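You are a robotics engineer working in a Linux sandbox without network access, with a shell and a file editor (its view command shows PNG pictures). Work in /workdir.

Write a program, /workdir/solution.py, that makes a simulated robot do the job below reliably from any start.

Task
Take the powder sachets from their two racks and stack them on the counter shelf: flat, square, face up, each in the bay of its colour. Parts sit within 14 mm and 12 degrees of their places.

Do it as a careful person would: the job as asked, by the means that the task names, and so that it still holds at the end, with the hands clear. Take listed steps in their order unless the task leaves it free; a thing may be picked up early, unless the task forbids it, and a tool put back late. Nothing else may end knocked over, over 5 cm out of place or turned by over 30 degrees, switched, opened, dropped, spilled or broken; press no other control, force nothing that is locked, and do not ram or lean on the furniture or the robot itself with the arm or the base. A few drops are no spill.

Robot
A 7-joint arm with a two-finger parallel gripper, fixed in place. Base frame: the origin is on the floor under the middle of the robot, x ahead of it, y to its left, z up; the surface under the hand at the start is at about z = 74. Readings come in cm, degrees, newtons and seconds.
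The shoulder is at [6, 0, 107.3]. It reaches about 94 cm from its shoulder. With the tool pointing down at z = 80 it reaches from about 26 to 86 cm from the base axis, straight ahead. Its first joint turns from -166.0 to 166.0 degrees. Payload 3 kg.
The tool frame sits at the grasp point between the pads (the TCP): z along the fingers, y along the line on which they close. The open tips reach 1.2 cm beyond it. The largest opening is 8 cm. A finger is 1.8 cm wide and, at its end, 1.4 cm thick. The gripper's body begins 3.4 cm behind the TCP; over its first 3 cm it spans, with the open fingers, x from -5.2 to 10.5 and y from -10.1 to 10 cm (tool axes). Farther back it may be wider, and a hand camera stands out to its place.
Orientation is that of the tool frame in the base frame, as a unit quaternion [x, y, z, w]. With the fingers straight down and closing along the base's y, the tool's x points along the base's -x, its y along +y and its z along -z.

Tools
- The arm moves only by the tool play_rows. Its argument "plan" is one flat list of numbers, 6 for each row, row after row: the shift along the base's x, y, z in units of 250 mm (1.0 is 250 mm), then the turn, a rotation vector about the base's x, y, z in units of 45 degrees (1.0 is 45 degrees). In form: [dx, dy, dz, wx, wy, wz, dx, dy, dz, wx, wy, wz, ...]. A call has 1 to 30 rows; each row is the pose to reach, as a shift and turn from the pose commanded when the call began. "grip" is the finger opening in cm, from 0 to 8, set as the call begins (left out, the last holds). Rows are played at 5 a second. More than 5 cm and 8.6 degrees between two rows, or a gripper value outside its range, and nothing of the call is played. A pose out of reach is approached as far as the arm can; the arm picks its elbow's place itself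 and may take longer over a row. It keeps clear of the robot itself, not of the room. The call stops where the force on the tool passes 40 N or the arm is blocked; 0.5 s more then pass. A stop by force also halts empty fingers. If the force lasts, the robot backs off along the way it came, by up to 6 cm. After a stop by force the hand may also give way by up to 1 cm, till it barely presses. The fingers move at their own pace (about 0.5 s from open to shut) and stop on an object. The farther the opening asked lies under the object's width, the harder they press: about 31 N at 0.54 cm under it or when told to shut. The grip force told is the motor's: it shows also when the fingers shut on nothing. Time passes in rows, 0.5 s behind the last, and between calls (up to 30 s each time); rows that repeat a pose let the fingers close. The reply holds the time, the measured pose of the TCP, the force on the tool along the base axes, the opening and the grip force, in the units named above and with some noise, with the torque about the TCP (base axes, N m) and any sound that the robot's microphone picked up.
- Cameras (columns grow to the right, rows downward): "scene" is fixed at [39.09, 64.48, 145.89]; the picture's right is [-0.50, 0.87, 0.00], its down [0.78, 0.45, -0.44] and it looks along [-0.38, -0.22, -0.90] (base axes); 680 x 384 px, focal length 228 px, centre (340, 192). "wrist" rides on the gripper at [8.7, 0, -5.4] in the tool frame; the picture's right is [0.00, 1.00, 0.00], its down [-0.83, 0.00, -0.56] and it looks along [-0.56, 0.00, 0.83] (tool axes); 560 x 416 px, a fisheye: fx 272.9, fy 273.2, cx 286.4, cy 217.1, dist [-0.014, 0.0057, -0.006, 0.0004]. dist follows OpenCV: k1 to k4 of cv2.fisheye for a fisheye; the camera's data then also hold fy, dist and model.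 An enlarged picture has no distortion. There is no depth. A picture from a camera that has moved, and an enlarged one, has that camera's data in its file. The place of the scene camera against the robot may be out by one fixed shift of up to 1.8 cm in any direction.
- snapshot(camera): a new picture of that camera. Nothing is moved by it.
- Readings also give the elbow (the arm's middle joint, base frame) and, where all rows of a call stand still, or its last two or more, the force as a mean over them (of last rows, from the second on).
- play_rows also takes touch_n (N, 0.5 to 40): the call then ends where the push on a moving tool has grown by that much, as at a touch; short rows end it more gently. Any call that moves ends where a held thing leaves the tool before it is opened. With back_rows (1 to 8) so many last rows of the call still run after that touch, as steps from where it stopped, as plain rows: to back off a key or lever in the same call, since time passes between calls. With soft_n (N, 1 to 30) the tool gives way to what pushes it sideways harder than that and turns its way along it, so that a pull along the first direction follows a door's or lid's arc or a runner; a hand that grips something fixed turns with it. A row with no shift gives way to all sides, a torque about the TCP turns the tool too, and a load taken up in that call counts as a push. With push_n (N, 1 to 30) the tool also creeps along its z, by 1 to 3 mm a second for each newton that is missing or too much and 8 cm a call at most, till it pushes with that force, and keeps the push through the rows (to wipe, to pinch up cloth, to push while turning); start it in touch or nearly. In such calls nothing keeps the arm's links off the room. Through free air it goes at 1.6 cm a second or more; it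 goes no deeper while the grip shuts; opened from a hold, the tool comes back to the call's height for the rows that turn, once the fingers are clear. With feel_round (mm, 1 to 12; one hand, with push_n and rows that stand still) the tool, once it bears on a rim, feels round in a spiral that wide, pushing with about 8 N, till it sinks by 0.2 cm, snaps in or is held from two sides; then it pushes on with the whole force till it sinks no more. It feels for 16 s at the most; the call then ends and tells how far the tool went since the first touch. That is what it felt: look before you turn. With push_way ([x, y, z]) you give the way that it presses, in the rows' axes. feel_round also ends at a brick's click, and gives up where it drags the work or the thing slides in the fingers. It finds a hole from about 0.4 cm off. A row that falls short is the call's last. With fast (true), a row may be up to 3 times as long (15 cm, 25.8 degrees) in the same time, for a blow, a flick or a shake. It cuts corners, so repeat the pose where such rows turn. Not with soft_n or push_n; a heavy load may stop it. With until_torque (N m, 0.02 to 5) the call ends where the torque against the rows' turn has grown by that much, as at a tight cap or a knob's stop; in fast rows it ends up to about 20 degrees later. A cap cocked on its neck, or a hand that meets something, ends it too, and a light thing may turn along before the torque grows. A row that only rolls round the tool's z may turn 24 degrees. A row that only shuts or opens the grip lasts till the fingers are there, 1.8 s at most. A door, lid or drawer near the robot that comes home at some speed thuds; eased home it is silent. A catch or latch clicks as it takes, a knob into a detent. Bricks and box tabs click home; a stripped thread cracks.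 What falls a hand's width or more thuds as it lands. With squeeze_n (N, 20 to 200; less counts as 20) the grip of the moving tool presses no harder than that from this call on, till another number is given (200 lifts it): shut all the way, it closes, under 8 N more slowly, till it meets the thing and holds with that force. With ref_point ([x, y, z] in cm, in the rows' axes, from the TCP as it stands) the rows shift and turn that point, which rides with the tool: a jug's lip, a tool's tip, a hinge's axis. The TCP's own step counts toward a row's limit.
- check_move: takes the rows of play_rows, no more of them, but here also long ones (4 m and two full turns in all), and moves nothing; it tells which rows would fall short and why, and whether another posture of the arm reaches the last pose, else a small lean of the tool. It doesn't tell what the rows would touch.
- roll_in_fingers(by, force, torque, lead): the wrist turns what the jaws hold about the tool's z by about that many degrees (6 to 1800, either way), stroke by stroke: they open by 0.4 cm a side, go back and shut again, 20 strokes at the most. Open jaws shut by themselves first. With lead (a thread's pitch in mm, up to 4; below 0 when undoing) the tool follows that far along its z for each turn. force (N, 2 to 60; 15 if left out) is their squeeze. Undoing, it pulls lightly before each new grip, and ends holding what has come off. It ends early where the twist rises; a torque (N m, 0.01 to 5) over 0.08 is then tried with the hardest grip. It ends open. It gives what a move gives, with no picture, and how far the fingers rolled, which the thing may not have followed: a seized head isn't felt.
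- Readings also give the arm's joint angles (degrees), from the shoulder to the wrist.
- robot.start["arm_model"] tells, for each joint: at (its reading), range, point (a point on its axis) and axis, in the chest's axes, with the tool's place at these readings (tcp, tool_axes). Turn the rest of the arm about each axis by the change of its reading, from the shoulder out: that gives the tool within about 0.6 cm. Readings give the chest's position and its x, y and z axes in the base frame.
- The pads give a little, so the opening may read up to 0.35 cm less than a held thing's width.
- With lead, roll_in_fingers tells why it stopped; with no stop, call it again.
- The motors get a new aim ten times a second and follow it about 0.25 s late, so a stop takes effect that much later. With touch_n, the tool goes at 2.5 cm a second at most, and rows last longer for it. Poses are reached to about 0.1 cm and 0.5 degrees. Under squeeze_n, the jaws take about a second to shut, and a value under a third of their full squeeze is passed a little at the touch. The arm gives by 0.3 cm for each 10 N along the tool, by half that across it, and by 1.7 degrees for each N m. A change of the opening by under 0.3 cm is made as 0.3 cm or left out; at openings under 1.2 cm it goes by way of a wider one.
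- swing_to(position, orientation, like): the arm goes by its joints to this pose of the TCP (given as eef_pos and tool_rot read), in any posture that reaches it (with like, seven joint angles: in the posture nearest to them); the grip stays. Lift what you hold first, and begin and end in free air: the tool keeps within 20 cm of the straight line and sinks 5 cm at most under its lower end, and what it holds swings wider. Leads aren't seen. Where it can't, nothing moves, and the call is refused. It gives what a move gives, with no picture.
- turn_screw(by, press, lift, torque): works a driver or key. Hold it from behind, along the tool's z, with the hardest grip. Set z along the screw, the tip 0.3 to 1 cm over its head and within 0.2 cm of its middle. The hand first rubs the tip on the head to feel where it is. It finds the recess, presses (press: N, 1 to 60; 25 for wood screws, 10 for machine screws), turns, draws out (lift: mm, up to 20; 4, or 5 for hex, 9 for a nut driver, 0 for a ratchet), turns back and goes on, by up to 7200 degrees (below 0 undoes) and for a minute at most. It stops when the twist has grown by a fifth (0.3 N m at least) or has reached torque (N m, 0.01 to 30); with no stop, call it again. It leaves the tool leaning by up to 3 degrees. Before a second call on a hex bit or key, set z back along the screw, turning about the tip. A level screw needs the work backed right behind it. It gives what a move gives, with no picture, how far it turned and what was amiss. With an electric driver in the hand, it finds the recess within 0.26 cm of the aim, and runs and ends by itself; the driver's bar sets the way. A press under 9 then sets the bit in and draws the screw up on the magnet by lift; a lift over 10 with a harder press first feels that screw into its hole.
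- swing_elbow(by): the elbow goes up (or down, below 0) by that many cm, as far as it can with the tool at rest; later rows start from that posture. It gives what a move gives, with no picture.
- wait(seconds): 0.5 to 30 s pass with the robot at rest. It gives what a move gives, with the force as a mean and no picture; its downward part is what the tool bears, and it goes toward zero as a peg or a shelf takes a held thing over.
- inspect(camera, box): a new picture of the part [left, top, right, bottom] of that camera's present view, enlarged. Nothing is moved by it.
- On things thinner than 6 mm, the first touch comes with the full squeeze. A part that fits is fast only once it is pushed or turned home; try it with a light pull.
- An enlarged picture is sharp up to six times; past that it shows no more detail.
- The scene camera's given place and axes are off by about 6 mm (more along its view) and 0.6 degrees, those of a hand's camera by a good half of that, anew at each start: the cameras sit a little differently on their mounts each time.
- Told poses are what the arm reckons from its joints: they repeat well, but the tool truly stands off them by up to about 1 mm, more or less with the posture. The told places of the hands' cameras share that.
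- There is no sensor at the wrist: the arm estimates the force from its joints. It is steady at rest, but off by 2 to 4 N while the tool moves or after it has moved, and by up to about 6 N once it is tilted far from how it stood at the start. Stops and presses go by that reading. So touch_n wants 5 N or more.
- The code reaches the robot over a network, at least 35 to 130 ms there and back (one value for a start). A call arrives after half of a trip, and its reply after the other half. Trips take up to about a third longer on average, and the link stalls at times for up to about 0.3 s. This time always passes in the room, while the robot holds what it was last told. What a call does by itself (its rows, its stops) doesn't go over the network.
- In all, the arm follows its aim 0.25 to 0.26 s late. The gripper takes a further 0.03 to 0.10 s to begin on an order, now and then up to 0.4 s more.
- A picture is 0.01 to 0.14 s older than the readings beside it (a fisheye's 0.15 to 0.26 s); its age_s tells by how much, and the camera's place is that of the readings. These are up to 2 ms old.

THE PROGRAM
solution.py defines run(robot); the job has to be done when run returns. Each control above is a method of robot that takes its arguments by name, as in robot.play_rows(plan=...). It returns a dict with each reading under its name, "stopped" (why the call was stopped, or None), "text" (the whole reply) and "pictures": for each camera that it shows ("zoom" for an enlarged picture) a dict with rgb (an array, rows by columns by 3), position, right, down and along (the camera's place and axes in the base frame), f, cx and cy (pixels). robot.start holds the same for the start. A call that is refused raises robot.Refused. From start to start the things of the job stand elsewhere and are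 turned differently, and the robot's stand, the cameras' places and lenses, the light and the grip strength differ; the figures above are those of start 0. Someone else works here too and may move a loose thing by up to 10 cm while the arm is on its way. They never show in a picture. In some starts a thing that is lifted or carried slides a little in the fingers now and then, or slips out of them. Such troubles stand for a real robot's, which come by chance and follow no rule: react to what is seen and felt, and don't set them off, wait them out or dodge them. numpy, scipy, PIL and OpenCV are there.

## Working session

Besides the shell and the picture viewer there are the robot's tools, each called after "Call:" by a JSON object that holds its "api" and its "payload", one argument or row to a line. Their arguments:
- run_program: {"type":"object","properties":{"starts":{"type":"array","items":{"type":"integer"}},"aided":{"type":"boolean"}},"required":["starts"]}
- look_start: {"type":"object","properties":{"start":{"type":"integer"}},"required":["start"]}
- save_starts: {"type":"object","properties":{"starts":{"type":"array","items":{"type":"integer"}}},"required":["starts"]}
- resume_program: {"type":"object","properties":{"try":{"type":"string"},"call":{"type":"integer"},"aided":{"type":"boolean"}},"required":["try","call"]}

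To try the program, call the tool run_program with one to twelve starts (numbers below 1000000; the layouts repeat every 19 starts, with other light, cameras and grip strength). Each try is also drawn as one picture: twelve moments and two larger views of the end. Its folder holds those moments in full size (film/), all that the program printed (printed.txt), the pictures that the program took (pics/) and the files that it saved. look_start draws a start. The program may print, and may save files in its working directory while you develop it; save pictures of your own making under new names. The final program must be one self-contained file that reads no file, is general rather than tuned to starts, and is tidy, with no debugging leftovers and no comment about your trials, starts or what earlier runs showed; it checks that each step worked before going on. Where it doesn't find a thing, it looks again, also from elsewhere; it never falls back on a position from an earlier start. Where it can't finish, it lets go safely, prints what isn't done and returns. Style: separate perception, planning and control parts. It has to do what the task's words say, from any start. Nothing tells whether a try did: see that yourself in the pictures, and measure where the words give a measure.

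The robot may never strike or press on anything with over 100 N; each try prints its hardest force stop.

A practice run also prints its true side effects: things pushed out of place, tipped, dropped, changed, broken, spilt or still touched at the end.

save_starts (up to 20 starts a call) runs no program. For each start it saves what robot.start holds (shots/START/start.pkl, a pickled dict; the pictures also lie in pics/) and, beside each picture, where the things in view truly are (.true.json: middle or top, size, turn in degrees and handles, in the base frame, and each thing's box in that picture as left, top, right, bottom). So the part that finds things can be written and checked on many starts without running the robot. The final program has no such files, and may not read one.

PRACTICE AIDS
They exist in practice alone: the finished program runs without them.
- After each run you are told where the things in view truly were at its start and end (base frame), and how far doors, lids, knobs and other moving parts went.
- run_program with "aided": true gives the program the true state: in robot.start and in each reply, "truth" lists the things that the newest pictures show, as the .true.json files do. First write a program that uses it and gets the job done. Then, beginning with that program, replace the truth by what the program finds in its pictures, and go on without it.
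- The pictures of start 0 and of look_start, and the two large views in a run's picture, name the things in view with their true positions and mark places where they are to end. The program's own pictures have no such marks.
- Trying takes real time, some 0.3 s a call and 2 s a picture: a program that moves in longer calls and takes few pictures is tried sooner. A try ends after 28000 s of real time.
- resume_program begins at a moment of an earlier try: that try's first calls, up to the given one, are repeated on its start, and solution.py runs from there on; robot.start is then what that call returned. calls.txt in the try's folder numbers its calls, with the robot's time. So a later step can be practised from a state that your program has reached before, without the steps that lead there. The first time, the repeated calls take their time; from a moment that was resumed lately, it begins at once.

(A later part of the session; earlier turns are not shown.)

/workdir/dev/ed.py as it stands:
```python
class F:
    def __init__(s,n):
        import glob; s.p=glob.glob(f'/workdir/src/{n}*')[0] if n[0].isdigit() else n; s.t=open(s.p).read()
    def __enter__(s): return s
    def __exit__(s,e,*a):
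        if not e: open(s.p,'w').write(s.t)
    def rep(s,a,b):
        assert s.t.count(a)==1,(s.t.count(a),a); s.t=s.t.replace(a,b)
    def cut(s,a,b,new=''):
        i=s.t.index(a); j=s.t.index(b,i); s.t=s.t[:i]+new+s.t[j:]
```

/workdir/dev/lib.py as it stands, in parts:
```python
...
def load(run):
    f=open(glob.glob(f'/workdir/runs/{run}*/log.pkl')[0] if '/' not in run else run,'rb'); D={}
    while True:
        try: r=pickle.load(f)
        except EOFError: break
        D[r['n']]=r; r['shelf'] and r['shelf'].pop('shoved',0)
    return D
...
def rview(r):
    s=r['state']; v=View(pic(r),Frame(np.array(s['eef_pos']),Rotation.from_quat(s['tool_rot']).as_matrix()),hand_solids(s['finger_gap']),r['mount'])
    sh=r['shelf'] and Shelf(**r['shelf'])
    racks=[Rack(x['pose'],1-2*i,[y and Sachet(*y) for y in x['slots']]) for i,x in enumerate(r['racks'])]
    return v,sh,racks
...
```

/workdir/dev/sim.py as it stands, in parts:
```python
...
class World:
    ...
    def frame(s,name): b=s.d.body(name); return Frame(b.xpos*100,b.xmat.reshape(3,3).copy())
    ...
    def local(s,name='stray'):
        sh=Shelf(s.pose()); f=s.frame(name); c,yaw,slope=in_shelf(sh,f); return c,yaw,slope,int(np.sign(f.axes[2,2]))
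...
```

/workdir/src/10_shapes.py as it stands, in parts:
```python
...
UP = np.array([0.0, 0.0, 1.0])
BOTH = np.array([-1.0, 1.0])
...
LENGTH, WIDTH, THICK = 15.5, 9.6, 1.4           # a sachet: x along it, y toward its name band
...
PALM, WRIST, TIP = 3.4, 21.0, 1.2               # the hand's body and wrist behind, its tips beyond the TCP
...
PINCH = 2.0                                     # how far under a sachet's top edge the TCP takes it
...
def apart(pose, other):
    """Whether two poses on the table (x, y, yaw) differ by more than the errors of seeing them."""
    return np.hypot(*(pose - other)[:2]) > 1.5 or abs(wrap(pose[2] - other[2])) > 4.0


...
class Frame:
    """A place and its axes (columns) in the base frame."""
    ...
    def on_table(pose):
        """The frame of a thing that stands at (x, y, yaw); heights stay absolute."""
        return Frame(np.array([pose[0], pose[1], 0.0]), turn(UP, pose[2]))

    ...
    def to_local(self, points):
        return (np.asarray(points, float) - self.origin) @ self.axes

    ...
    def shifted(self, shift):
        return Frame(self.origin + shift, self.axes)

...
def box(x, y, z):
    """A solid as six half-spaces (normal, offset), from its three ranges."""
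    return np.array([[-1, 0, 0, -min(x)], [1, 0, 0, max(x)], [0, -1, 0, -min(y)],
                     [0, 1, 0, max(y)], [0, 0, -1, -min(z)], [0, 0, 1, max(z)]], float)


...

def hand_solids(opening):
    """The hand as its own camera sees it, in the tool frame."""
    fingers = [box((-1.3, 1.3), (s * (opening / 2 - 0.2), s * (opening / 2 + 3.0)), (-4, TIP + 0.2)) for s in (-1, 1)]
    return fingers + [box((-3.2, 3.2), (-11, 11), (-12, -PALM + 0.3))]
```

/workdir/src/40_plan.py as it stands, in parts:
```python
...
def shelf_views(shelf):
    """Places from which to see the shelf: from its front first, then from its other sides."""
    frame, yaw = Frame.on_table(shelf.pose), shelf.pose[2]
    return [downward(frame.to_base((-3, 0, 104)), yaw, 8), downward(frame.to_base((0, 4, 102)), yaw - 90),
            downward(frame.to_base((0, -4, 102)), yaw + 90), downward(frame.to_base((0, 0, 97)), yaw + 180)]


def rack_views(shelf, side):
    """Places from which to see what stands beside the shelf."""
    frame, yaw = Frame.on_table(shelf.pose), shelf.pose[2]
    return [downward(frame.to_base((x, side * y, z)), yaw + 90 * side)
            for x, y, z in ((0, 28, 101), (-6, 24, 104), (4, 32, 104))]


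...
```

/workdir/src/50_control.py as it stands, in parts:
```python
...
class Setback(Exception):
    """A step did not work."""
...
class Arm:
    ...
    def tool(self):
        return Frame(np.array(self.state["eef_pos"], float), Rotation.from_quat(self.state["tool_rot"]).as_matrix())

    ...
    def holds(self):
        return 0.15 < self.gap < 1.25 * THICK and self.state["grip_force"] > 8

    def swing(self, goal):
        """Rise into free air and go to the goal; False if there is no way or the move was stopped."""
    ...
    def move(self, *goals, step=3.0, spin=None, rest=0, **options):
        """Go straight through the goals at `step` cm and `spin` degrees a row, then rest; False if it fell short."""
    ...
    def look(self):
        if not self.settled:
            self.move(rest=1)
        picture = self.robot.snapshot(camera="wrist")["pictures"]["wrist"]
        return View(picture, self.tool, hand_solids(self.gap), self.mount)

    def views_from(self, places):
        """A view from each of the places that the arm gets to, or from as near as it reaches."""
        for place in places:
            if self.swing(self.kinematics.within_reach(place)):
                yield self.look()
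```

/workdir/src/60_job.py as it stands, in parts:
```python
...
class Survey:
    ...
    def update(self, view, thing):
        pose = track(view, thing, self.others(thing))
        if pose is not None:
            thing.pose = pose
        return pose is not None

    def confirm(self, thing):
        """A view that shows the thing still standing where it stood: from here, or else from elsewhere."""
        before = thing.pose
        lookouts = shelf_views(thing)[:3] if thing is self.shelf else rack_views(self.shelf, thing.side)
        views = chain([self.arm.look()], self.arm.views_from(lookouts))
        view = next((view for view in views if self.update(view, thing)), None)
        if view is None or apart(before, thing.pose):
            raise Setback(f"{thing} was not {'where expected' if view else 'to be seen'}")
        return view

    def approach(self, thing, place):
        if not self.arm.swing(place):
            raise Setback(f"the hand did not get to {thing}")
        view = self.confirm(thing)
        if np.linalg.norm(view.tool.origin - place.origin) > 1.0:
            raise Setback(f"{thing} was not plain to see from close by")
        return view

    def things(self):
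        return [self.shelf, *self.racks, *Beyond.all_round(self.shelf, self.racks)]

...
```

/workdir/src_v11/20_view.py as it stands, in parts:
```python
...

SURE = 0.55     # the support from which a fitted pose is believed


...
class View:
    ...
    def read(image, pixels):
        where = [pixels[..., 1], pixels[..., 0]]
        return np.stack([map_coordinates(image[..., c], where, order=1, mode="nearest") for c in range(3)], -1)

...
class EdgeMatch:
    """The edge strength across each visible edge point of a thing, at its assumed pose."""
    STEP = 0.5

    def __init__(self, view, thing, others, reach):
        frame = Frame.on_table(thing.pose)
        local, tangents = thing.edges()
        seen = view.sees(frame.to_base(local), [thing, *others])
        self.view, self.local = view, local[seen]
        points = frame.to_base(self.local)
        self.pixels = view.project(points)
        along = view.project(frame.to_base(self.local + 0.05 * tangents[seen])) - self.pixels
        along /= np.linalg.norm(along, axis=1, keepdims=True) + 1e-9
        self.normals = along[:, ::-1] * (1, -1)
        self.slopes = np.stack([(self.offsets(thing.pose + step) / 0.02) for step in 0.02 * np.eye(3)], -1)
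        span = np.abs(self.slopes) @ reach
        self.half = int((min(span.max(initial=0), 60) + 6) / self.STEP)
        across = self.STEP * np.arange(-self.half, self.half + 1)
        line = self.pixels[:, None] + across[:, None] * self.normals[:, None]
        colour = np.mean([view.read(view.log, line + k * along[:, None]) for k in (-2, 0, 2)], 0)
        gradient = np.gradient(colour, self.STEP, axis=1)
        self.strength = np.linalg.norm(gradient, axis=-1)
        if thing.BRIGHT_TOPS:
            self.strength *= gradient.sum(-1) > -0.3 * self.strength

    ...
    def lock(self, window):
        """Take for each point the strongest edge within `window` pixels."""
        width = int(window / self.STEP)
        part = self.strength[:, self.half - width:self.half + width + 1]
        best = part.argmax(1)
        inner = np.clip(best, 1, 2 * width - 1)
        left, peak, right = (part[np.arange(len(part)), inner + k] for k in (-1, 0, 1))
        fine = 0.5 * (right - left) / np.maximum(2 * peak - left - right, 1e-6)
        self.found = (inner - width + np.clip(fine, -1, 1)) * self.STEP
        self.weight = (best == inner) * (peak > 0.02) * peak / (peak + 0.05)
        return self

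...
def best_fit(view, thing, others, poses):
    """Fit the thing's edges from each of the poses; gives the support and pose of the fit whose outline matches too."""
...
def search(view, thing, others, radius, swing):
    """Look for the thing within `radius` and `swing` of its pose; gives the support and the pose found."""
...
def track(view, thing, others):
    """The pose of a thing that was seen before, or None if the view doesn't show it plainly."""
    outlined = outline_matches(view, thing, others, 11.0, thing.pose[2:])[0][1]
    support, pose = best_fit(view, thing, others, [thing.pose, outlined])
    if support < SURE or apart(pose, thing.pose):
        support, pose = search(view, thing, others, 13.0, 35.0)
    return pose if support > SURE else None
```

```bash
cd /workdir; sed -n 231,480p src/60_job.py; cat dev/harness.py; cat dev/mkres.py; cat dev/y11.py; cat dev/dg.sh
```

```text
        self.pinch(rack, slot)
        room = -arm.kinematics.overreach(rack, filled[-1])
        if rack.drawn > 0.5 and (room > rack.drawn or len(filled) == 1):
            self.slide(rack, -min(rack.drawn, room))
        lifted = arm.rise(CARRY + WIDTH - PINCH, step=1.5) and arm.holds()
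        if not lifted:
            self.let_go()
            if slot_filled(self.survey.approach(rack, over_slot(rack, slot, HOVER)), rack, slot):
                raise Setback("it slipped back into its slot")
        sachet, rack.slots[slot] = rack.slots[slot], None
        row, across, _ = turn(UP, rack.pose[2]).T @ arm.tool.axes
        return Hold(np.sign(sachet.facing * row[1]), offset=sachet.shift * across[0]) if lifted else None

    def return_rack(self, rack):
        """Push back a rack that is still drawn in."""
        known = rack.known()
        if not known:
            raise Setback("it holds no sachet to push it by")
        self.pinch(rack, known[0])
        self.slide(rack, -min(rack.drawn, -self.arm.kinematics.overreach(rack, known[0])))
        self.let_go()

    # ---- at the shelf

    def stand(self, bay, hold):
        """Set the held sachet on its lower edge on the stack; gives the plan to go on with, or None if it fell."""
        arm, shelf = self.arm, self.shelf
        entry = Laying(shelf, bay, hold).entry()
        if arm.carry(*plan_carry(shelf, arm.tool, entry)):
            self.survey.confirm(shelf)
        if not arm.holds():
            return None
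        laying = Laying(shelf, bay, hold)
        if np.linalg.norm(arm.tool.origin - entry.origin) > 1.0:
            raise Setback("the hand did not get to the shelf")
        if arm.move(laying.standing(3.5), step=2.0):
            arm.move(laying.standing(0.5 - hold.doubt), step=0.25, touch_n=6)
        elif arm.holds():
            raise Setback("it met something on its way down")
        return laying if arm.holds() else None

    def tip_over(self, laying):
        """Let the standing sachet sink over, with a finger under it as far as the hand can follow."""
        arm = self.arm
        arm.grip(PICK_OPENING)
        arm.move(laying.propping(57, PICK_OPENING), step=0.6)
        arm.move(*(laying.propping(slope, LAY_OPENING) for slope in (48, 40, 30)), laying.released(),
                 step=0.5, grip=LAY_OPENING)

    def see_top(self, bay):
        """The pose in its bay of the top sachet; looks from here first, then from elsewhere."""
        places = [over_bay(self.shelf, bay, SWING + 2, yaw) for yaw in (0, 180)] + shelf_views(self.shelf)[1:3]
        for view in chain([self.arm.look()], self.arm.views_from(places)):
            pose = read_top(view, self.shelf, bay) if self.survey.update(view, self.shelf) else None
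            if pose is not None:
                self.shelf.tops[bay] = pose
                return pose
        return None

    def nudge(self, bay, layers, jut):
        """Push a stack's top layers home from the front, and raise the hand over them."""
        plan = plan_nudge(self.shelf, bay, layers, jut, self.survey.relief_round(self.shelf.pose), self.arm.kinematics)
        if not plan:
            raise Setback("a sachet is out of its place, and the hand has no room to push it home")
        opening, before, home = plan
        if self.reach_down(before, opening):
            self.arm.move(home, step=0.3, touch_n=10)
            self.arm.move(before, step=1.0)
        self.arm.swing(over_bay(self.shelf, bay, SWING))

    def square_up(self, bay):
        """Nudge the top sachet while it is out of its place; False unless it lies flat and face up."""
        self.arm.rise(SWING)
        for left in reversed(range(NUDGES + 1)):
            pose = self.see_top(bay)
            if pose is None or not needs_nudge(pose):
                return pose is not None
            if left:
                self.nudge(bay, 1, 1.0 - min(pose[0], 0))
        raise Setback("the top sachet lies askew or too far forward")

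    def count_in(self, bay):
        """Count one more sachet in a bay and square it up; False, and not counted, unless it lies flat and face up."""
        self.shelf.counts[bay] += 1
        lies = self.square_up(bay)
        self.shelf.counts[bay] -= not lies
        return lies

    def check_stack(self, bay):
        """Look at a stack from over the lip, and push home what is out of its place."""
        self.arm.swing(over_bay(self.shelf, bay, SWING))
        for left in reversed(range(NUDGES + 1)):
            view = self.arm.look()
            jut = self.survey.update(view, self.shelf) and read_jut(view, self.shelf, bay)
            if not jut:
                break
            if not left:
                raise Setback("a sachet juts out of it")
            self.nudge(bay, 3, jut)
        if not self.square_up(bay):
            raise Setback("its top sachet is not seen to lie flat and face up")

    def check_stacks(self):
        for bay, colour in enumerate(self.shelf.colours):
            if self.shelf.counts[bay]:
                self.perform(f"the {colour} stack", self.check_stack, bay)

    def in_order(self, bay):
        if not self.arm.swing(over_bay(self.shelf, bay, SWING + 2)):
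            return False
        return self.see_top(bay) is not None if self.shelf.counts[bay] else floor_bare(self.arm.look(), self.shelf, bay)

    # ---- after a fall

    def lift_stray(self, hold):
        """Shut on a stray's edge, gently till it has turned into line; lift it, and turn the hand upright."""
        arm = self.arm
        arm.grip(0, squeeze_n=20)
        high = ENTRY + hold.span - hold.depth + abs(hold.offset) / 2
        lifted = arm.rise(high, step=0.6) or arm.rise(high, step=0.6)
        arm.grip(0, squeeze_n=200)
        if not lifted or not arm.holds():
            raise Setback("it did not come up")
        arm.move(upright(arm.tool), spin=6.0)
        return replace(hold, depth=min(hold.depth, np.interp(arm.gap, (0.3, 1.1, 1.15), (-1.2, 0.3, PINCH))))

    def pinch_up(self, pinch):
        if not self.reach_down(pinch.place, pinch.opening):
            self.arm.move(backed_off(self.arm.tool), step=1.0)
            raise Setback("the fingers met something on their way to it")
        return self.lift_stray(pinch.hold)

    def drag(self, path):
        """Press the fingertips lightly on a flat stray, and take it along."""
        arm, first = self.arm, path[0]
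        near = self.reach_down(backed_off(first, 1.0), DRAG_OPENING)
        touched = not near or not arm.move(backed_off(first, -0.9), step=0.1, touch_n=5)
        error = arm.tool.origin - first.origin
        if not touched or np.linalg.norm(error) > 1.5:
            raise Setback("the fingertips did not come down on it")
        arm.move(*(place.shifted(error) for place in path[1:]), step=0.3, spin=1.5, push_n=5)

    def take_up(self, stray, colour, tried):
        """Take up a stray as its place allows; gives the hold on it, or None if it was only dragged."""
        kinematics, relief = self.arm.kinematics, self.survey.relief_round(stray.origin)
        for rack in self.survey.racks:
            if found := in_slot(rack, stray, colour):
                slot, rack.slots[slot] = found
                return self.attempt(self.take, self.let_go, rack, slot)
        stray = settled(stray, relief)
        if pinch := plan_pinch(stray, relief, kinematics, tried):
            tried.append(pinch.place)
            return self.pinch_up(pinch)
        if path := plan_drag(stray, relief, kinematics, self.shelf.pose[2]):
            return self.drag(path)
        raise Lost("it fell and lies where the fingers can't get at it")

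    def make_good(self, bay):
        """Bring a fallen sachet onto its stack; after each step toward that, look at what it has done."""
        tried = []
        for left in reversed(range(RESCUES)):
            self.let_go()
            spot = self.arm.tool.origin
            if self.survey.stack_grown(bay) and self.count_in(bay):
                return
            if not left:
                raise Lost("it fell and could not be taken up again")
            with suppress(Setback):
                if hold := self.take_up(self.survey.seek(bay, spot), self.shelf.colours[bay], tried):
                    self.lay(bay, hold)

    # ---- the whole

    def lay(self, bay, hold):
        """Lay the held sachet on its stack; False if it fell, or had to be set down where the hand was."""
        try:
            laying = self.attempt(self.stand, self.lift_clear, bay, hold)
        except Setback:
            self.arm.move(at_height(self.arm.tool, RACK_TOP), step=0.5, touch_n=8)
            return False
        if laying:
            self.tip_over(laying)
        return laying is not None

    def transfer(self, rack, slot, bay):
        hold = self.attempt(self.take, self.let_go, rack, slot)
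        if not (hold and self.lay(bay, hold) and self.count_in(bay)):
            try:
                self.make_good(bay)
            except Lost:
                self.closed.update(other for other in range(BAYS) if not self.in_order(other))
                raise
            self.check_stacks()

    def perform(self, task, step, *arguments):
        """Do a step; if it fails, let go, note that and leave the way free for the next."""
        self.setbacks.pop(task, None)
        try:
            step(*arguments)
        except (Setback, Lost) as setback:
            self.setbacks[task] = setback
            self.let_go()

    def empty_racks(self):
        """Bring the sachets to their bays: the shortest ways first, so that the long ones lead over high stacks."""
        shelf = self.shelf
        ways = [(rack, slot, shelf.colours.index(rack.slots[slot].colour))
                for rack in self.survey.racks for slot in reversed(rack.known())]
        for rack, slot, bay in sorted(ways, key=lambda way: -way[0].side * shelf.bay_y(way[2])):
            if bay not in self.closed:
                task = f"the {shelf.colours[bay]} sachet from slot {slot + 1} of {rack}"
                self.perform(task, self.transfer, rack, slot, bay)

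    def work(self):
        survey = self.survey
        survey.find_shelf()
        for side in (1, -1):
            self.perform(f"the sachets on the {SIDES[side]}", survey.find_rack, side)
        for _ in range(ROUNDS):
            if any(rack.filled() for rack in survey.racks):
                self.empty_racks()
                for rack in survey.racks:
                    survey.recount(rack)
        for rack in survey.racks:
            if rack.drawn > 1.5:
                self.perform(f"pushing back {rack}", self.attempt, self.return_rack, self.let_go, rack)
        self.check_stacks()

    def report(self):
        racks, stacked = self.survey.racks, sum(self.shelf.counts) if self.shelf else 0
        missing = stacked < len(SIDES) * SLOTS
        lines = [f"{task}: {why}" for task, why in self.setbacks.items() if missing or not isinstance(why, Lost)]
        lines += [f"{len(rack.filled())} sachets are left in {rack}" for rack in racks if rack.filled()]
        return "\n".join(f"Not done: {line}" for line in lines) or f"Done: {stacked} sachets are stacked."


def run(robot):
    job = Job(robot)
    job.perform("the job", job.work)
    job.arm.rise(PARK)
    print(job.report())


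# ---- development harness ----
import pickle, time, traceback
np.set_printoptions(precision=2, suppress=True, linewidth=200)
def LOG(*a):
    with open('out.txt', 'a') as f: print(*[round(float(x), 3) if isinstance(x, (float, np.floating)) else x for x in a], file=f)
class Spy:
    KNOWN = ('time','eef_pos','tool_rot','force','torque','finger_gap','grip_force','joint angles','elbow','chest position','chest axes',"joints allow a turn about the tool's z of", 'mean force')
    def __init__(s, r):
        s.r = r; s.start = r.start; s.Refused = r.Refused; s.n = 0; s.last = r.start; s.pics = []; s.seen = []; s.job = None
        s.truth(r.start)
    def truth(s, o):
        for t in o.get('truth', []):
            c = np.array(t['centre']); key = np.r_[c, t.get('tilt', 0) / 10]
            if s.n and s.last['grip_force'] > 8 and 'sachet' in t['name'] and c[2] > 88:
                LOG('      H', s.job.arm.tool.to_local(c), t.get('tilt'), round(t['foot_top_z'][1] - t['foot_top_z'][0], 1))
            elif all(np.abs(key - k).max() > 0.35 for k in s.seen):
                s.seen.append(key)
                if s.n > 12 and (abs(c[2] - 79.3) > .15 or 'sachet' not in t['name']): LOG('      T', t['name'][-12:], t['centre'], t['yaw'], t.get('tilt'), t.get('foot_top_z'))
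    def __getattr__(s, name):
        def call(**kw):
            try: o = getattr(s.r, name)(**kw)
            except s.r.Refused as e:
                LOG('   !! REFUSED', name, e); raise
            s.n += 1
            if 'eef_pos' in o:
                s.last = o
                ex = [l[:110] for l in o['text'].split('\n') if l.split(':')[0] not in s.KNOWN and l != o['stopped']]
                if len(kw.get('plan', [])) != 6 or ex or o['stopped']:
                    LOG(f'   #{s.n}', name[:5], o['time'], o['eef_pos'], 'F', o['force'], 'g', o['finger_gap'], o['grip_force'], 'q', [round(x) for x in o['joint angles']], (o['stopped'] or '')[:70], *ex)
            else:
                p = {k: dict(v, rgb=cv2.imencode('.png', np.asarray(v['rgb'], np.uint8))[1]) for k, v in o['pictures'].items()}
                j = s.job
                rec = dict(n=s.n, pictures=p, truth=o.get('truth'), state={k: s.last[k] for k in ('eef_pos', 'tool_rot', 'finger_gap', 'time')}, mount=j.arm.mount,
                           shelf=j.shelf and dict(vars(j.shelf)), racks=[dict(pose=r.pose, slots=[x and (x.colour, x.facing) for x in r.slots]) for r in j.survey.racks])
                with open('log.pkl', 'ab') as f: pickle.dump(rec, f)
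                LOG(f'   #{s.n} pic')
                s.truth(o)
            return o
        return call
def spy_on(name, say, owner=None):
    f = getattr(owner, name) if owner else globals()[name]
    def g(*a, **k):
        r = f(*a, **k); w = say(r, *a)
        if w: LOG(name, *w)
        return r
    setattr(owner, name, g) if owner else globals().__setitem__(name, g)
spy_on('best_fit', lambda r, v, t, *a: (t, r[0], r[1], r[1] - t.pose))
spy_on('calibrate', lambda r, v, t: (t.pose, *r, len(v)))
spy_on('match_band', lambda r, v, s, b, l: (b, s.counts[b], l, *r))
spy_on('judge_slots', lambda r, R: (''.join('-' if not x else '?' if x is UNREAD else x.colour[0].upper() if x.facing < 0 else x.colour[0] for x in r), len(R)))
#spy_on('posture', lambda r, k, g: ('!! NONE', g.origin) if r is None else (), Kinematics)
def sl(p): return Frame.on_table(JOB[0].shelf.pose).to_local(p).round(1)
JOB = []
def in_shelf(shelf, stray):
    along = Frame.on_table(shelf.pose).axes.T @ stray.axes[:, 0]
    return (Frame.on_table(shelf.pose).to_local(stray.origin), wrap(2 * np.degrees(np.arctan2(along[1], along[0]))) / 2, slope_of(stray))
spy_on('read_jut', lambda r, v, s, b: (b, r))
spy_on('plan_nudge', lambda r, s, b, l, *a: (b, s.counts, l, r and (r[0], sl(r[1].origin), slope_of(r[1]))))
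spy_on('fit_stray', lambda r, m, _: (len(m), r[0], r[1].origin, *in_shelf(JOB[0].shelf, r[1]), 'up' if r[1].axes[2, 2] > 0 else 'down'))
spy_on('plan_pinch', lambda r, *a: (r.hold, r.opening, r.cost, 'z', r.place.axes[:, 2] @ Frame.on_table(JOB[0].shelf.pose).axes, sl(r.place.origin)) if r else ('none',))
spy_on('plan_drag', lambda r, *a: (sl(r[0].origin), sl(r[-1].origin)) if r else ('none',))
Shelf.bay_at = staticmethod(lambda y: int(np.clip(np.rint(1 - y / BAY_PITCH), 0, BAYS - 1)))
spy_on('in_slot', lambda r, *a: r)
spy_on('stack_grown', lambda r, *a: (r,))
def _init(s, m):
    Exception.__init__(s, m); LOG('!! SETBACK', m)
Setback.__init__ = Lost.__init__ = _init
_Job, _run = Job, run
class Job(_Job):
    def __init__(s, robot):
        super().__init__(robot); robot.job = s; JOB.append(s)
    def transfer(s, rack, slot, bay):
        LOG('== transfer', rack, slot, bay, s.shelf.counts, 'drawn', rack.drawn); return super().transfer(rack, slot, bay)
    def tip_over(s, laying):
        LOG('stood', s.arm.tool.origin[2] - laying.standing().origin[2]); return super().tip_over(laying)
def run(robot):
    t = time.process_time(); spy = Spy(robot)
    _run(spy)
    LOG('cpu', time.process_time() - t)
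# usage: mkres.py RUN_startS CALL body.py  -> builds solution.py that restores the survey state as of that call
exec(open('/workdir/dev/lib.py').read())
import subprocess
run,call,body=sys.argv[1],int(sys.argv[2]),sys.argv[3]
D=load(f'/workdir/runs/{run}/log.pkl'); r=D[max(n for n in D if n<=call)]
s=int(run.split('start')[1]); import os
st=pickle.load(open(f'/workdir/shots/{s if os.path.exists(f"/workdir/shots/{s}") else s%19}/start.pkl','rb'))
nxt=D[min([n for n in D if n>call] or [max(D)])]
L=lambda x:np.asarray(x).tolist()
txt=f'''
MODEL = {dict(arm_model=st['arm_model'], **{'chest position':st['chest position']})!r}
def restore(robot):
    robot.start = dict(robot.start, **MODEL); robot.n = {call}
    job = Job(robot); job.arm.mount = np.array({L(r['mount'])})
    job.survey.shelf = Shelf(np.array({L(r['shelf']['pose'])}), {r['shelf']['colours']}, {nxt['shelf']['counts']})
    job.survey.racks = [Rack(np.array(p), 1 - 2 * i, [y and Sachet(*y) for y in sl_]) for i, (p, sl_) in enumerate({[(L(x['pose']),x['slots']) for x in nxt['racks']]})]
    return job
def T(job, tag='', cam='scene'):
    o = job.arm.robot.r.snapshot(camera=cam); F = Frame.on_table(job.shelf.pose); out = []
    job.arm.robot.n += 1
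    cv2.imwrite(f't{{job.arm.robot.n}}.png', np.asarray(o['pictures'][cam]['rgb'], np.uint8)[:, :, ::-1])
    for t in o.get('truth', []):
        c = F.to_local(t['centre'])
        if (c[0] < -10 or c[2] > 81 or 5 < t.get("tilt", 0) < 85) and 'rack' not in t['name'] and ('sachet' in t['name'] or 'shelf' in t['name']): out.append(f"{{t['name'][-5:]}} {{c.round(2)}} y{{wrap(t['yaw']-job.shelf.pose[2]-90):.0f}} t{{t.get('tilt')}} {{t.get('foot_top_z')}}")
    LOG('TT', tag, sl(job.arm.tool.origin), 'F', (np.array(job.arm.state['force']) @ F.axes).round(1), ' | '.join(out))
def run(robot):
    experiment(restore(Spy(robot)))
'''
open('/tmp/res_head.py','w').write(txt+open(body).read())
subprocess.run(['/workdir/dev/build.sh','/tmp/res_head.py'])
class Job(Job):
    def lift_stray(s, hold):
        T(s, 'raised'); r = super().lift_stray(hold); T(s, 'lifted'); return r
    def drag(s, path):
        super().drag(path); T(s, 'dragged')
    def tip_over(s, laying):
        T(s, 'stood'); super().tip_over(laying); T(s, 'tipped')
def experiment(job):
    job.perform('d', job.make_good, job.shelf.colours.index(COLOUR)); T(job, f'{job.setbacks}')
#!/bin/sh
# digest of troubles in a run
for d in /workdir/runs/$1_start${2:-*}; do echo "== $d"; grep -E '^(== tr|fit_stray|plan_|in_slot|stack_grown|read_jut . [1-9]|!!)|   !!|stopped' $d/out.txt | grep -v 'plan_.* none' | awk '/^== tr/{t=$0; next} {if(t){print t; t=""}; print}' | sed -E 's/^fit_stray ([0-9]+) ([-0-9.]+) \[[^]]*\]/  fit \1 \2/; s/np.float64//g; s/(\.[0-9])[0-9]+/\1/g; s/Hold\(face=/(/; s/ +/ /g; s/ #([0-9]+) play_ [0-9.]+ (\[[^]]*\]) .* q \[.*\] stopped(.*)/ #\1 \2 stop\3/; s/ in row [0-9]+//' | cut -c1-${3:-130}; done
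```

```bash
cd /workdir; cat dev/lib.py; for s in 31 32 33 34 35 36 37 38 39 40 41 42; do echo $s $(grep -c SETBACK runs/069_start$s/out.txt) $(grep -c 'not plain\|did not get to the shelf' runs/069_start$s/out.txt) $(tail -2 runs/069_start$s/calls.txt | head -1 | cut -c1-40); done; grep -n -B12 -A6 'did not get to the shelf' runs/069_start34/out.txt | head -80 | cut -c1-200
```

```text
import glob,pickle,sys,time,json
exec(''.join(open(f).read() for f in sorted(glob.glob('/workdir/src/*.py'))))
np.set_printoptions(precision=2,suppress=True,linewidth=200)
def survey(s,run='006'):
    L=pickle.load(open(f'/workdir/runs/{run}_start{s}/log.pkl','rb'))
    return dict(L)
def true_racks(s):
    t=json.load(open(f'/workdir/shots/{s%19}/pics/000_scene.true.json'))['things']
    c=np.array([x['centre'] for x in t]); out=[]
    for g in (c[:9],c[9:]):
        k=np.arange(len(g))-4; A=np.polyfit(k,g[:,:2],1)
        out.append(np.array([A[1,0],A[1,1],np.degrees(np.arctan2(A[0,1],A[0,0]))]))
    return out
def draw(view,things,sc=2):
    im=cv2.resize((255*(view.rgb[:,:,::-1]/255)**.75).astype(np.uint8),None,fx=sc,fy=sc,interpolation=cv2.INTER_CUBIC)
    for t in things:
        p=Frame.on_table(t.pose).to_base(t.edges()[0]); p=p[view.sees(p,things)]
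        for u in view.project(p): cv2.circle(im,tuple(np.rint((u+.5)*sc-.5).astype(int)),1,(255,255,0),-1)
    return im
def mont(ims,cols,out='/tmp/a.png',sc=1):
    h=max(i.shape[0] for i in ims); w=max(i.shape[1] for i in ims)
    rows=(len(ims)+cols-1)//cols
    M=np.zeros((rows*h,cols*w,3),np.uint8)
    for k,i in enumerate(ims):
        if i.ndim==2: i=np.dstack([i]*3)
        M[k//cols*h:k//cols*h+i.shape[0],k%cols*w:k%cols*w+i.shape[1]]=i
    cv2.imwrite(out,cv2.resize(M,None,fx=sc,fy=sc,interpolation=cv2.INTER_AREA) if sc!=1 else M)
def mkview(D,n,mount=np.zeros(6),gap=8):
    st=D['start']; f=lambda p:Frame(np.array(p['position'],float),np.array([p['right'],p['down'],p['along']],float).T)
    c0=f(st['pictures']['wrist']); T0=Frame(np.array(st['eef_pos']),Rotation.from_quat(st['tool_rot']).as_matrix())
    c=f(D[n]['pictures']['wrist'])
    tool=Frame(c.to_base(c0.to_local(T0.origin)),c.axes@c0.axes.T@T0.axes)
    return View(D[n]['pictures']['wrist'],tool,hand_solids(gap),mount)

def scatter(x,y,cols,size=400,rad=2):
    im=np.full((size,size,3),255,np.uint8); x=np.asarray(x);y=np.asarray(y)
    x0,x1,y0,y1=x.min(),x.max(),y.min(),y.max()
    f=lambda a,b:(int(35+(a-x0)/(x1-x0)*(size-45)),int(size-20-(b-y0)/(y1-y0)*(size-30)))
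    for t in np.linspace(0,1,5):
        a=x0+t*(x1-x0); b=y0+t*(y1-y0)
        cv2.putText(im,f'{a:.2f}',(f(a,y0)[0]-15,size-4),0,.35,(0,0,0),1); cv2.putText(im,f'{b:.2f}',(0,f(x0,b)[1]+4),0,.35,(0,0,0),1)
    for a,b,c,r in zip(x,y,cols,np.broadcast_to(rad,x.shape)): cv2.circle(im,f(a,b),int(r),c,-1)
    return im
BGR=[(0,140,255),(200,0,160),(0,170,0),(90,90,90)]

def load(run):
    f=open(glob.glob(f'/workdir/runs/{run}*/log.pkl')[0] if '/' not in run else run,'rb'); D={}
    while True:
        try: r=pickle.load(f)
        except EOFError: break
        D[r['n']]=r; r['shelf'] and r['shelf'].pop('shoved',0)
    return D
def pic(r,cam=None):
    p=r['pictures'][cam or list(r['pictures'])[0]]; return dict(p,rgb=cv2.imdecode(p['rgb'],1))
def rview(r):
    s=r['state']; v=View(pic(r),Frame(np.array(s['eef_pos']),Rotation.from_quat(s['tool_rot']).as_matrix()),hand_solids(s['finger_gap']),r['mount'])
    sh=r['shelf'] and Shelf(**r['shelf'])
    racks=[Rack(x['pose'],1-2*i,[y and Sachet(*y) for y in x['slots']]) for i,x in enumerate(r['racks'])]
    return v,sh,racks
def bgr(r,g=.75): return (255*(pic(r)['rgb'][:,:,::-1]/255)**g).astype(np.uint8)

def true_rack(r,rack):
    F=Frame.on_table(rack.pose); P=[];K=[]
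    for t in r['truth']:
        c=F.to_local(t['centre'])
        if 'rack' in t['name'] and np.hypot(*c[:2])<3: return np.array([*t['centre'][:2],rack.pose[2]+wrap(2*(t['yaw']+90-rack.pose[2]))/2])
        if 'powder' in t['name'] and abs(c[2]-79.3)<.15 and abs(c[1])<3 and abs(c[0])<16 and t['tilt']>80: P.append(t['centre'][:2]);K.append(round(c[0]/3.5))
    if len(K)<3: return None
    A=np.polyfit(K,np.array(P),1); return np.array([A[1,0],A[1,1],np.degrees(np.arctan2(A[0,1],A[0,0]))])
def in_shelf(shelf, stray):
    along = Frame.on_table(shelf.pose).axes.T @ stray.axes[:, 0]
    return (Frame.on_table(shelf.pose).to_local(stray.origin), wrap(2 * np.degrees(np.arctan2(along[1], along[0]))) / 2, slope_of(stray))
Shelf.bay_at = staticmethod(lambda y: int(np.clip(np.rint(1 - y / BAY_PITCH), 0, BAYS - 1)))
31 0 0 408 671.3 s snapshot
32 0 0 432 741.7 s snapshot
33 5 0 478 786.1 s snapshot
34 19 13 963 1974.0 s snapshot
35 1 0 352 579.4 s snapshot
36 2 0 436 711.6 s snapshot
37 45 42 1275 2651.2 s snapshot
38 2 0 460 743.1 s snapshot
39 2 2 427 704.7 s snapshot
40 1 0 444 750.2 s snapshot
41 11 0 555 901.0 s snapshot
42 0 0 405 676.9 s snapshot
469-   #382 play_ 644.3 [78.46, 31.25, 83.24] F [-0.2, 0.2, 0.1] g 2.33 0.1 q [23, 64, 0, 52, 0, 64, 67] 
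470-   #383 play_ 646.5 [78.61, 31.33, 82.09] F [-1.0, 0.4, -1.2] g 1.74 0.0 q [24, 66, 0, 51, 0, 63, 67] 
471-   #384 play_ 648.1 [78.6, 31.31, 82.09] F [-1.1, 0.5, -0.3] g 1.24 30.2 q [24, 66, 0, 51, 0, 63, 68] 
472-   #385 pic
473-   #386 play_ 650.6 [78.03, 31.08, 94.28] F [-1.9, 0.4, 0.3] g 1.24 30.0 q [24, 55, 0, 52, 1, 74, 67] 
474-   #387 play_ 656.5 [31.13, 49.34, 96.04] F [-0.2, 1.0, -1.0] g 1.22 29.5 q [5, 14, 56, 128, 6, 41, -170] 
475-   #388 pic
476-best_fit the shelf 0.485 [40.93 39.38 44.87] [ 0.02 -0.06  0.05]
477-best_fit the shelf 0.266 [39.01 39.51 27.27] [ -1.91   0.07 -17.56]
478-   #389 swing 662.8 [38.78, 37.27, 103.99] F [-0.8, -0.1, -0.5] g 1.22 30.5 q [43, -2, 6, 125, 1, 66, 3] 
479-   #391 pic
480-best_fit the shelf 0.621 [40.85 39.44 44.75] [-0.07  0.   -0.08]
481:!! SETBACK the hand did not get to the shelf
482-   #392 play_ 668.3 [31.05, 49.37, 96.04] F [-0.9, 1.2, -0.1] g 1.22 29.9 q [33, 9, 28, 128, 17, 42, -178] 
483-   #393 pic
484-best_fit the shelf 0.525 [40.94 39.33 44.88] [ 0.1  -0.11  0.14]
485-best_fit the shelf 0.525 [40.94 39.33 44.88] [ 0.1  -0.11  0.14]
486-   #394 swing 674.6 [38.68, 37.34, 104.03] F [-0.1, 0.7, -1.6] g 1.22 30.3 q [45, -2, 3, 124, 0, 66, 4] 
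487-   #396 pic
488-best_fit the shelf 0.605 [40.84 39.46 44.75] [-0.01  0.01 -0.  ]
489:!! SETBACK the hand did not get to the shelf
490-   #397 play_ 679.9 [31.1, 49.32, 96.03] F [-1.1, 0.6, 0.3] g 1.22 29.8 q [29, 9, 31, 128, 16, 41, -177] 
491-   #398 pic
492-best_fit the shelf 0.519 [41.08 39.38 45.49] [ 0.24 -0.08  0.74]
493-best_fit the shelf 0.494 [41.03 39.41 45.44] [ 0.19 -0.04  0.7 ]
494-   #399 swing 686.2 [38.75, 37.37, 103.96] F [-1.2, -0.9, 0.4] g 1.22 30.1 q [48, -2, 0, 125, 0, 66, 4] 
495-   #401 pic
496-best_fit the shelf 0.653 [40.84 39.5  44.63] [ 0.01  0.04 -0.11]
497:!! SETBACK the hand did not get to the shelf
498-   #402 play_ 691.5 [31.04, 49.39, 96.05] F [-0.3, 1.7, -1.5] g 1.22 29.3 q [32, 9, 28, 128, 17, 41, -177] 
499-   #403 pic
500-best_fit the shelf 0.537 [40.91 39.33 44.87] [ 0.07 -0.16  0.23]
501-best_fit the shelf 0.347 [40.   40.24 44.84] [-0.85  0.75  0.21]
502-   #404 swing 697.8 [38.72, 37.34, 103.96] F [-1.5, 1.4, 0.8] g 1.2 29.9 q [47, -2, 2, 125, 0, 66, 4] 
503-   #406 pic
504-best_fit the shelf 0.609 [40.87 39.43 44.78] [ 0.03 -0.07  0.15]
505:!! SETBACK the hand did not get to the shelf
506-   #407 play_ 703.2 [31.13, 49.31, 96.05] F [-0.4, 0.3, 0.0] g 1.2 29.9 q [31, 9, 29, 128, 17, 42, -177] 
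507-   #408 pic
508-best_fit the shelf 0.525 [41.   39.44 45.42] [0.13 0.01 0.64]
509-best_fit the shelf 0.503 [40.99 39.44 45.41] [0.12 0.01 0.63]
510-   #409 swing 709.6 [38.73, 37.37, 103.99] F [-0.8, 0.4, -0.7] g 1.2 30.1 q [46, -2, 3, 125, 1, 66, 3] 
511-   #411 pic
512-best_fit the shelf 0.578 [40.81 39.43 44.79] [-0.06  0.    0.01]
513:!! SETBACK the hand did not get to the shelf
514-   #412 play_ 714.9 [30.98, 49.22, 96.0] F [-0.3, 1.1, -0.5] g 1.2 29.8 q [30, 9, 30, 128, 17, 41, -176] 
515-   #413 pic
516-best_fit the shelf 0.5 [40.85 39.31 44.8 ] [ 0.04 -0.12  0.01]
517-best_fit the shelf 0.487 [40.85 39.31 44.79] [ 0.04 -0.12 -0.  ]
518-   #414 swing 721.1 [38.74, 37.3, 104.03] F [0.1, -0.3, 0.0] g 0.71 29.9 q [46, -2, 2, 124, 0, 66, 4] 
519-   #416 pic
520-best_fit the shelf 0.609 [40.86 39.44 44.96] [0.06 0.01 0.16]
521:!! SETBACK the hand did not get to the shelf
522-   #417 play_ 727.7 [38.71, 37.41, 93.26] F [-1.9, -1.1, 2.1] g 0.69 30.1 q [46, 7, 3, 131, 0, 50, 4] stopped in row 24: the force on the tool changed by as much as was ask
523-   #418 play_ 729.3 [38.63, 37.32, 93.16] F [-1.2, -0.1, 0.8] g 2.31 0.0 q [46, 7, 3, 131, 0, 50, 4] 
524-   #419 play_ 730.3 [38.63, 37.28, 96.04] F [-0.1, 0.7, 0.1] g 2.31 0.0 q [45, 4, 4, 130, 0, 54, 4] 
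525-   #420 swing 731.7 [32.36, 47.93, 101.52] F [-0.6, 1.2, 0.7] g 2.31 0.0 q [51, 4, 10, 123, -1, 54, 16] 
526-   #422 pic
527-best_fit the shelf 0.558 [40.84 39.44 44.9 ] [-0.02 -0.   -0.05]
--
760-   #625 play_ 1252.8 [37.21, 30.32, 84.2] F [-1.5, -0.4, -2.3] g 7.98 0.1 q [164, -29, -114, 159, 45, -28, -151] 
761-   #626 play_ 1259.0 [37.19, 30.4, 84.51] F [-3.6, 2.0, 5.4] g 5.42 15.5 q [162, -30, -113, 159, 43, -29, -151] 
762-   #627 play_ 1265.6 [37.22, 30.36, 101.78] F [-0.9, -0.1, -2.8] g 1.07 15.6 q [45, -24, 0, 162, 19, 15, -117] 
763-   #629 play_ 1267.8 [37.26, 30.37, 102.34] F [0.1, -1.0, -2.2] g 1.01 29.7 q [45, -25, 0, 162, 19, 17, -117] 
764-   #630 play_ 1269.4 [37.25, 30.31, 102.41] F [-1.1, 0.4, -1.0] g 1.01 30.0 q [36, -16, 8, 144, 3, 52, -104] 
765-   #631 play_ 1273.5 [32.01, 47.63, 103.77] F [-1.4, -0.1, -1.9] g 1.01 29.6 q [47, -5, 15, 135, -6, 35, 76] 
766-   #632 pic
767-best_fit the shelf 0.549 [40.96 39.36 44.88] [ 0.1  -0.07  0.11]
768-best_fit the shelf 0.431 [38.35 41.99 44.81] [-2.52  2.56  0.04]
769-   #633 swing 1277.3 [38.77, 37.3, 104.03] F [-1.7, -0.7, 0.2] g 1.01 30.2 q [43, -2, 6, 125, 1, 66, 4] 
770-   #635 pic
771-best_fit the shelf 0.638 [40.87 39.4  44.69] [ 0.   -0.03 -0.07]
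772:!! SETBACK the hand did not get to the shelf
773-   #636 play_ 1281.2 [31.97, 47.54, 103.73] F [-1.5, -0.2, 0.1] g 1.01 29.6 q [51, -5, 11, 135, -6, 35, 76] 
774-   #637 pic
775-best_fit the shelf 0.529 [40.96 39.32 44.9 ] [ 0.09 -0.08  0.2 ]
776-best_fit the shelf 0.425 [38.37 41.92 44.79] [-2.51  2.52  0.09]
777-   #638 swing 1285.3 [38.73, 37.29, 104.01] F [-0.9, -0.1, 0.7] g 1.01 30.0 q [47, -3, 2, 125, 1, 66, 4] 
778-   #640 pic
779-best_fit the shelf 0.631 [40.87 39.47 44.65] [-0.01  0.07 -0.04]
```

```bash
cd /workdir; cp -r src src_v12; cat > /tmp/e.py <<'EOF'
exec(open('dev/ed.py').read())
with F('10') as f:
    f.rep('''def hand_solids(opening):
    """The hand as its own camera sees it, in the tool frame."""
    fingers = [box((-1.3, 1.3), (s * (opening / 2 - 0.2), s * (opening / 2 + 3.0)), (-4, TIP + 0.2)) for s in (-1, 1)]
    return fingers + [box((-3.2, 3.2), (-11, 11), (-12, -PALM + 0.3))]''',
'''def hand_solids(opening, holding):
    """The hand, and the sachet that it may hold, as its own camera sees them, in the tool frame."""
    fingers = [box((-1.3, 1.3), (s * (opening / 2 - 0.2), s * (opening / 2 + 3.0)), (-4, TIP + 0.2)) for s in (-1, 1)]
    held = [box(LENGTH / 2 * BOTH, 0.5 * BOTH, (0, WIDTH - PINCH))] if holding else []
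    return fingers + held + [box((-3.2, 3.2), (-11, 11), (-12, -PALM + 0.3))]''')
with F('20') as f:
    f.rep('''SURE = 0.55     # the support from which a fitted pose is believed
''','''SURE, FAIR = 0.55, 0.35     # the support from which a fitted pose is believed: a new one, an unchanged one
''')
    f.rep('''    STEP = 0.5

''','''    STEP, BLEED = 0.5, 0.4      # pixels: between samples, and by which blur widens a bright rim

''')
    f.rep('''        self.view, self.local = view, local[seen]
''','''        self.view, self.local, self.bleed = view, local[seen], self.BLEED * thing.BRIGHT_TOPS
''')
    f.rep('''np.clip(fine, -1, 1)) * self.STEP
''','''np.clip(fine, -1, 1)) * self.STEP + self.bleed
''')
    f.cut('''    if support < SURE or apart(pose, thing.pose):''','''    return pose if support > SURE''','''    if support < SURE or apart(pose, thing.pose):
        support, pose = max((support, pose), search(view, thing, others, 13.0, 35.0), key=lambda fit: fit[0])
    unchanged = np.hypot(*(pose - thing.pose)[:2]) < 0.5 and abs(pose[2] - thing.pose[2]) < 1.0
''')
    f.rep('return pose if support > SURE else None','return pose if support > (FAIR if unchanged else SURE) else None')
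with F('50') as f:
    f.rep('hand_solids(self.gap)','hand_solids(self.gap, self.holds())')
with F('60') as f:
    f.cut('    def confirm(self, thing):','    def things(self):','''    def confirm(self, thing):
        """A view from here, once the thing is seen, if need be from elsewhere, to stand where it stood."""
        arm, before = self.arm, thing.pose
        lookouts = shelf_views(thing)[:3] if thing is self.shelf else rack_views(self.shelf, thing.side)
        near = arm.look()
        view = next((view for view in chain([near], arm.views_from(lookouts)) if self.update(view, thing)), None)
        if view is None or apart(before, thing.pose):
            raise Setback(f"{thing} was not {'where expected' if view else 'to be seen'}")
        if view is not near and not (arm.swing(near.tool.shifted(4 * UP)) and arm.move(near.tool)):
            raise Setback(f"the hand did not get back to {thing}")
        return near

    def approach(self, thing, place):
        if not self.arm.swing(place):
            raise Setback(f"the hand did not get to {thing}")
        return self.confirm(thing)

''')
with F('dev/lib.py') as f:
    f.rep("hand_solids(s['finger_gap'])","hand_solids(s['finger_gap'],.15<s['finger_gap']<1.75)")
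    f.rep("hand_solids(gap)","hand_solids(gap,False)")
EOF
python3 /tmp/e.py; cat > /tmp/t.py <<'EOF'
exec(open('/workdir/dev/lib.py').read())
for s in sys.argv[1:]:
    D=load(f'/workdir/runs/069_start{s}/log.pkl'); out={0:[],.4:[]}; dp=[]
    for n,r in D.items():
        if not r['shelf'] or n>420: continue
        v,sh,racks=rview(r); l=Frame.on_table(sh.pose).to_local(v.tool.origin)
        if not(.15<r['state']['finger_gap']<1.75 and abs(l[1])<18 and l[2]>93): continue
        P=[]
        for b in out:
            EdgeMatch.BLEED=b; su,p=best_fit(v,sh,racks,[sh.pose]); out[b].append(su); P.append(p)
        dp.append(P[1]-P[0])
    print(s,len(dp),{b:np.percentile(o,[0,10,50]).round(2) for b,o in out.items()},np.abs(dp).max(0))
EOF
export OMP_NUM_THREADS=1 OPENBLAS_NUM_THREADS=1; python3 /tmp/t.py 31 32 33 34 35 36 > /tmp/o1 & python3 /tmp/t.py 37 38 39 40 41 42 >/tmp/o2; wait; cat /tmp/o1 /tmp/o2
```

```text
31 18 {0: array([0.65, 0.69, 0.82]), 0.4: array([0.72, 0.75, 0.82])} [0.02 0.03 0.09]
32 18 {0: array([0.82, 0.82, 0.88]), 0.4: array([0.84, 0.9 , 0.93])} [0.02 0.04 0.13]
33 16 {0: array([0.81, 0.86, 0.89]), 0.4: array([0.88, 0.9 , 0.93])} [0.02 0.02 0.18]
34 27 {0: array([0.59, 0.62, 0.79]), 0.4: array([0.75, 0.78, 0.94])} [0.07 0.04 0.3 ]
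35 12 {0: array([0.77, 0.8 , 0.83]), 0.4: array([0.81, 0.87, 0.91])} [0.03 0.02 0.12]
36 18 {0: array([0.64, 0.68, 0.79]), 0.4: array([0.7 , 0.72, 0.8 ])} [0.03 0.05 0.07]
37 43 {0: array([0.5 , 0.53, 0.61]), 0.4: array([0.64, 0.66, 0.71])} [0.07 0.07 0.18]
38 17 {0: array([0.84, 0.87, 0.94]), 0.4: array([0.84, 0.88, 0.97])} [0.02 0.03 0.1 ]
39 24 {0: array([0.53, 0.58, 0.67]), 0.4: array([0.68, 0.71, 0.81])} [0.07 0.07 0.23]
40 18 {0: array([0.83, 0.85, 0.89]), 0.4: array([0.88, 0.91, 0.94])} [0.02 0.03 0.13]
41 15 {0: array([0.8 , 0.86, 0.91]), 0.4: array([0.76, 0.92, 0.95])} [0.02 0.04 0.22]
42 18 {0: array([0.76, 0.86, 0.91]), 0.4: array([0.81, 0.91, 0.95])} [0.03 0.02 0.19]
```

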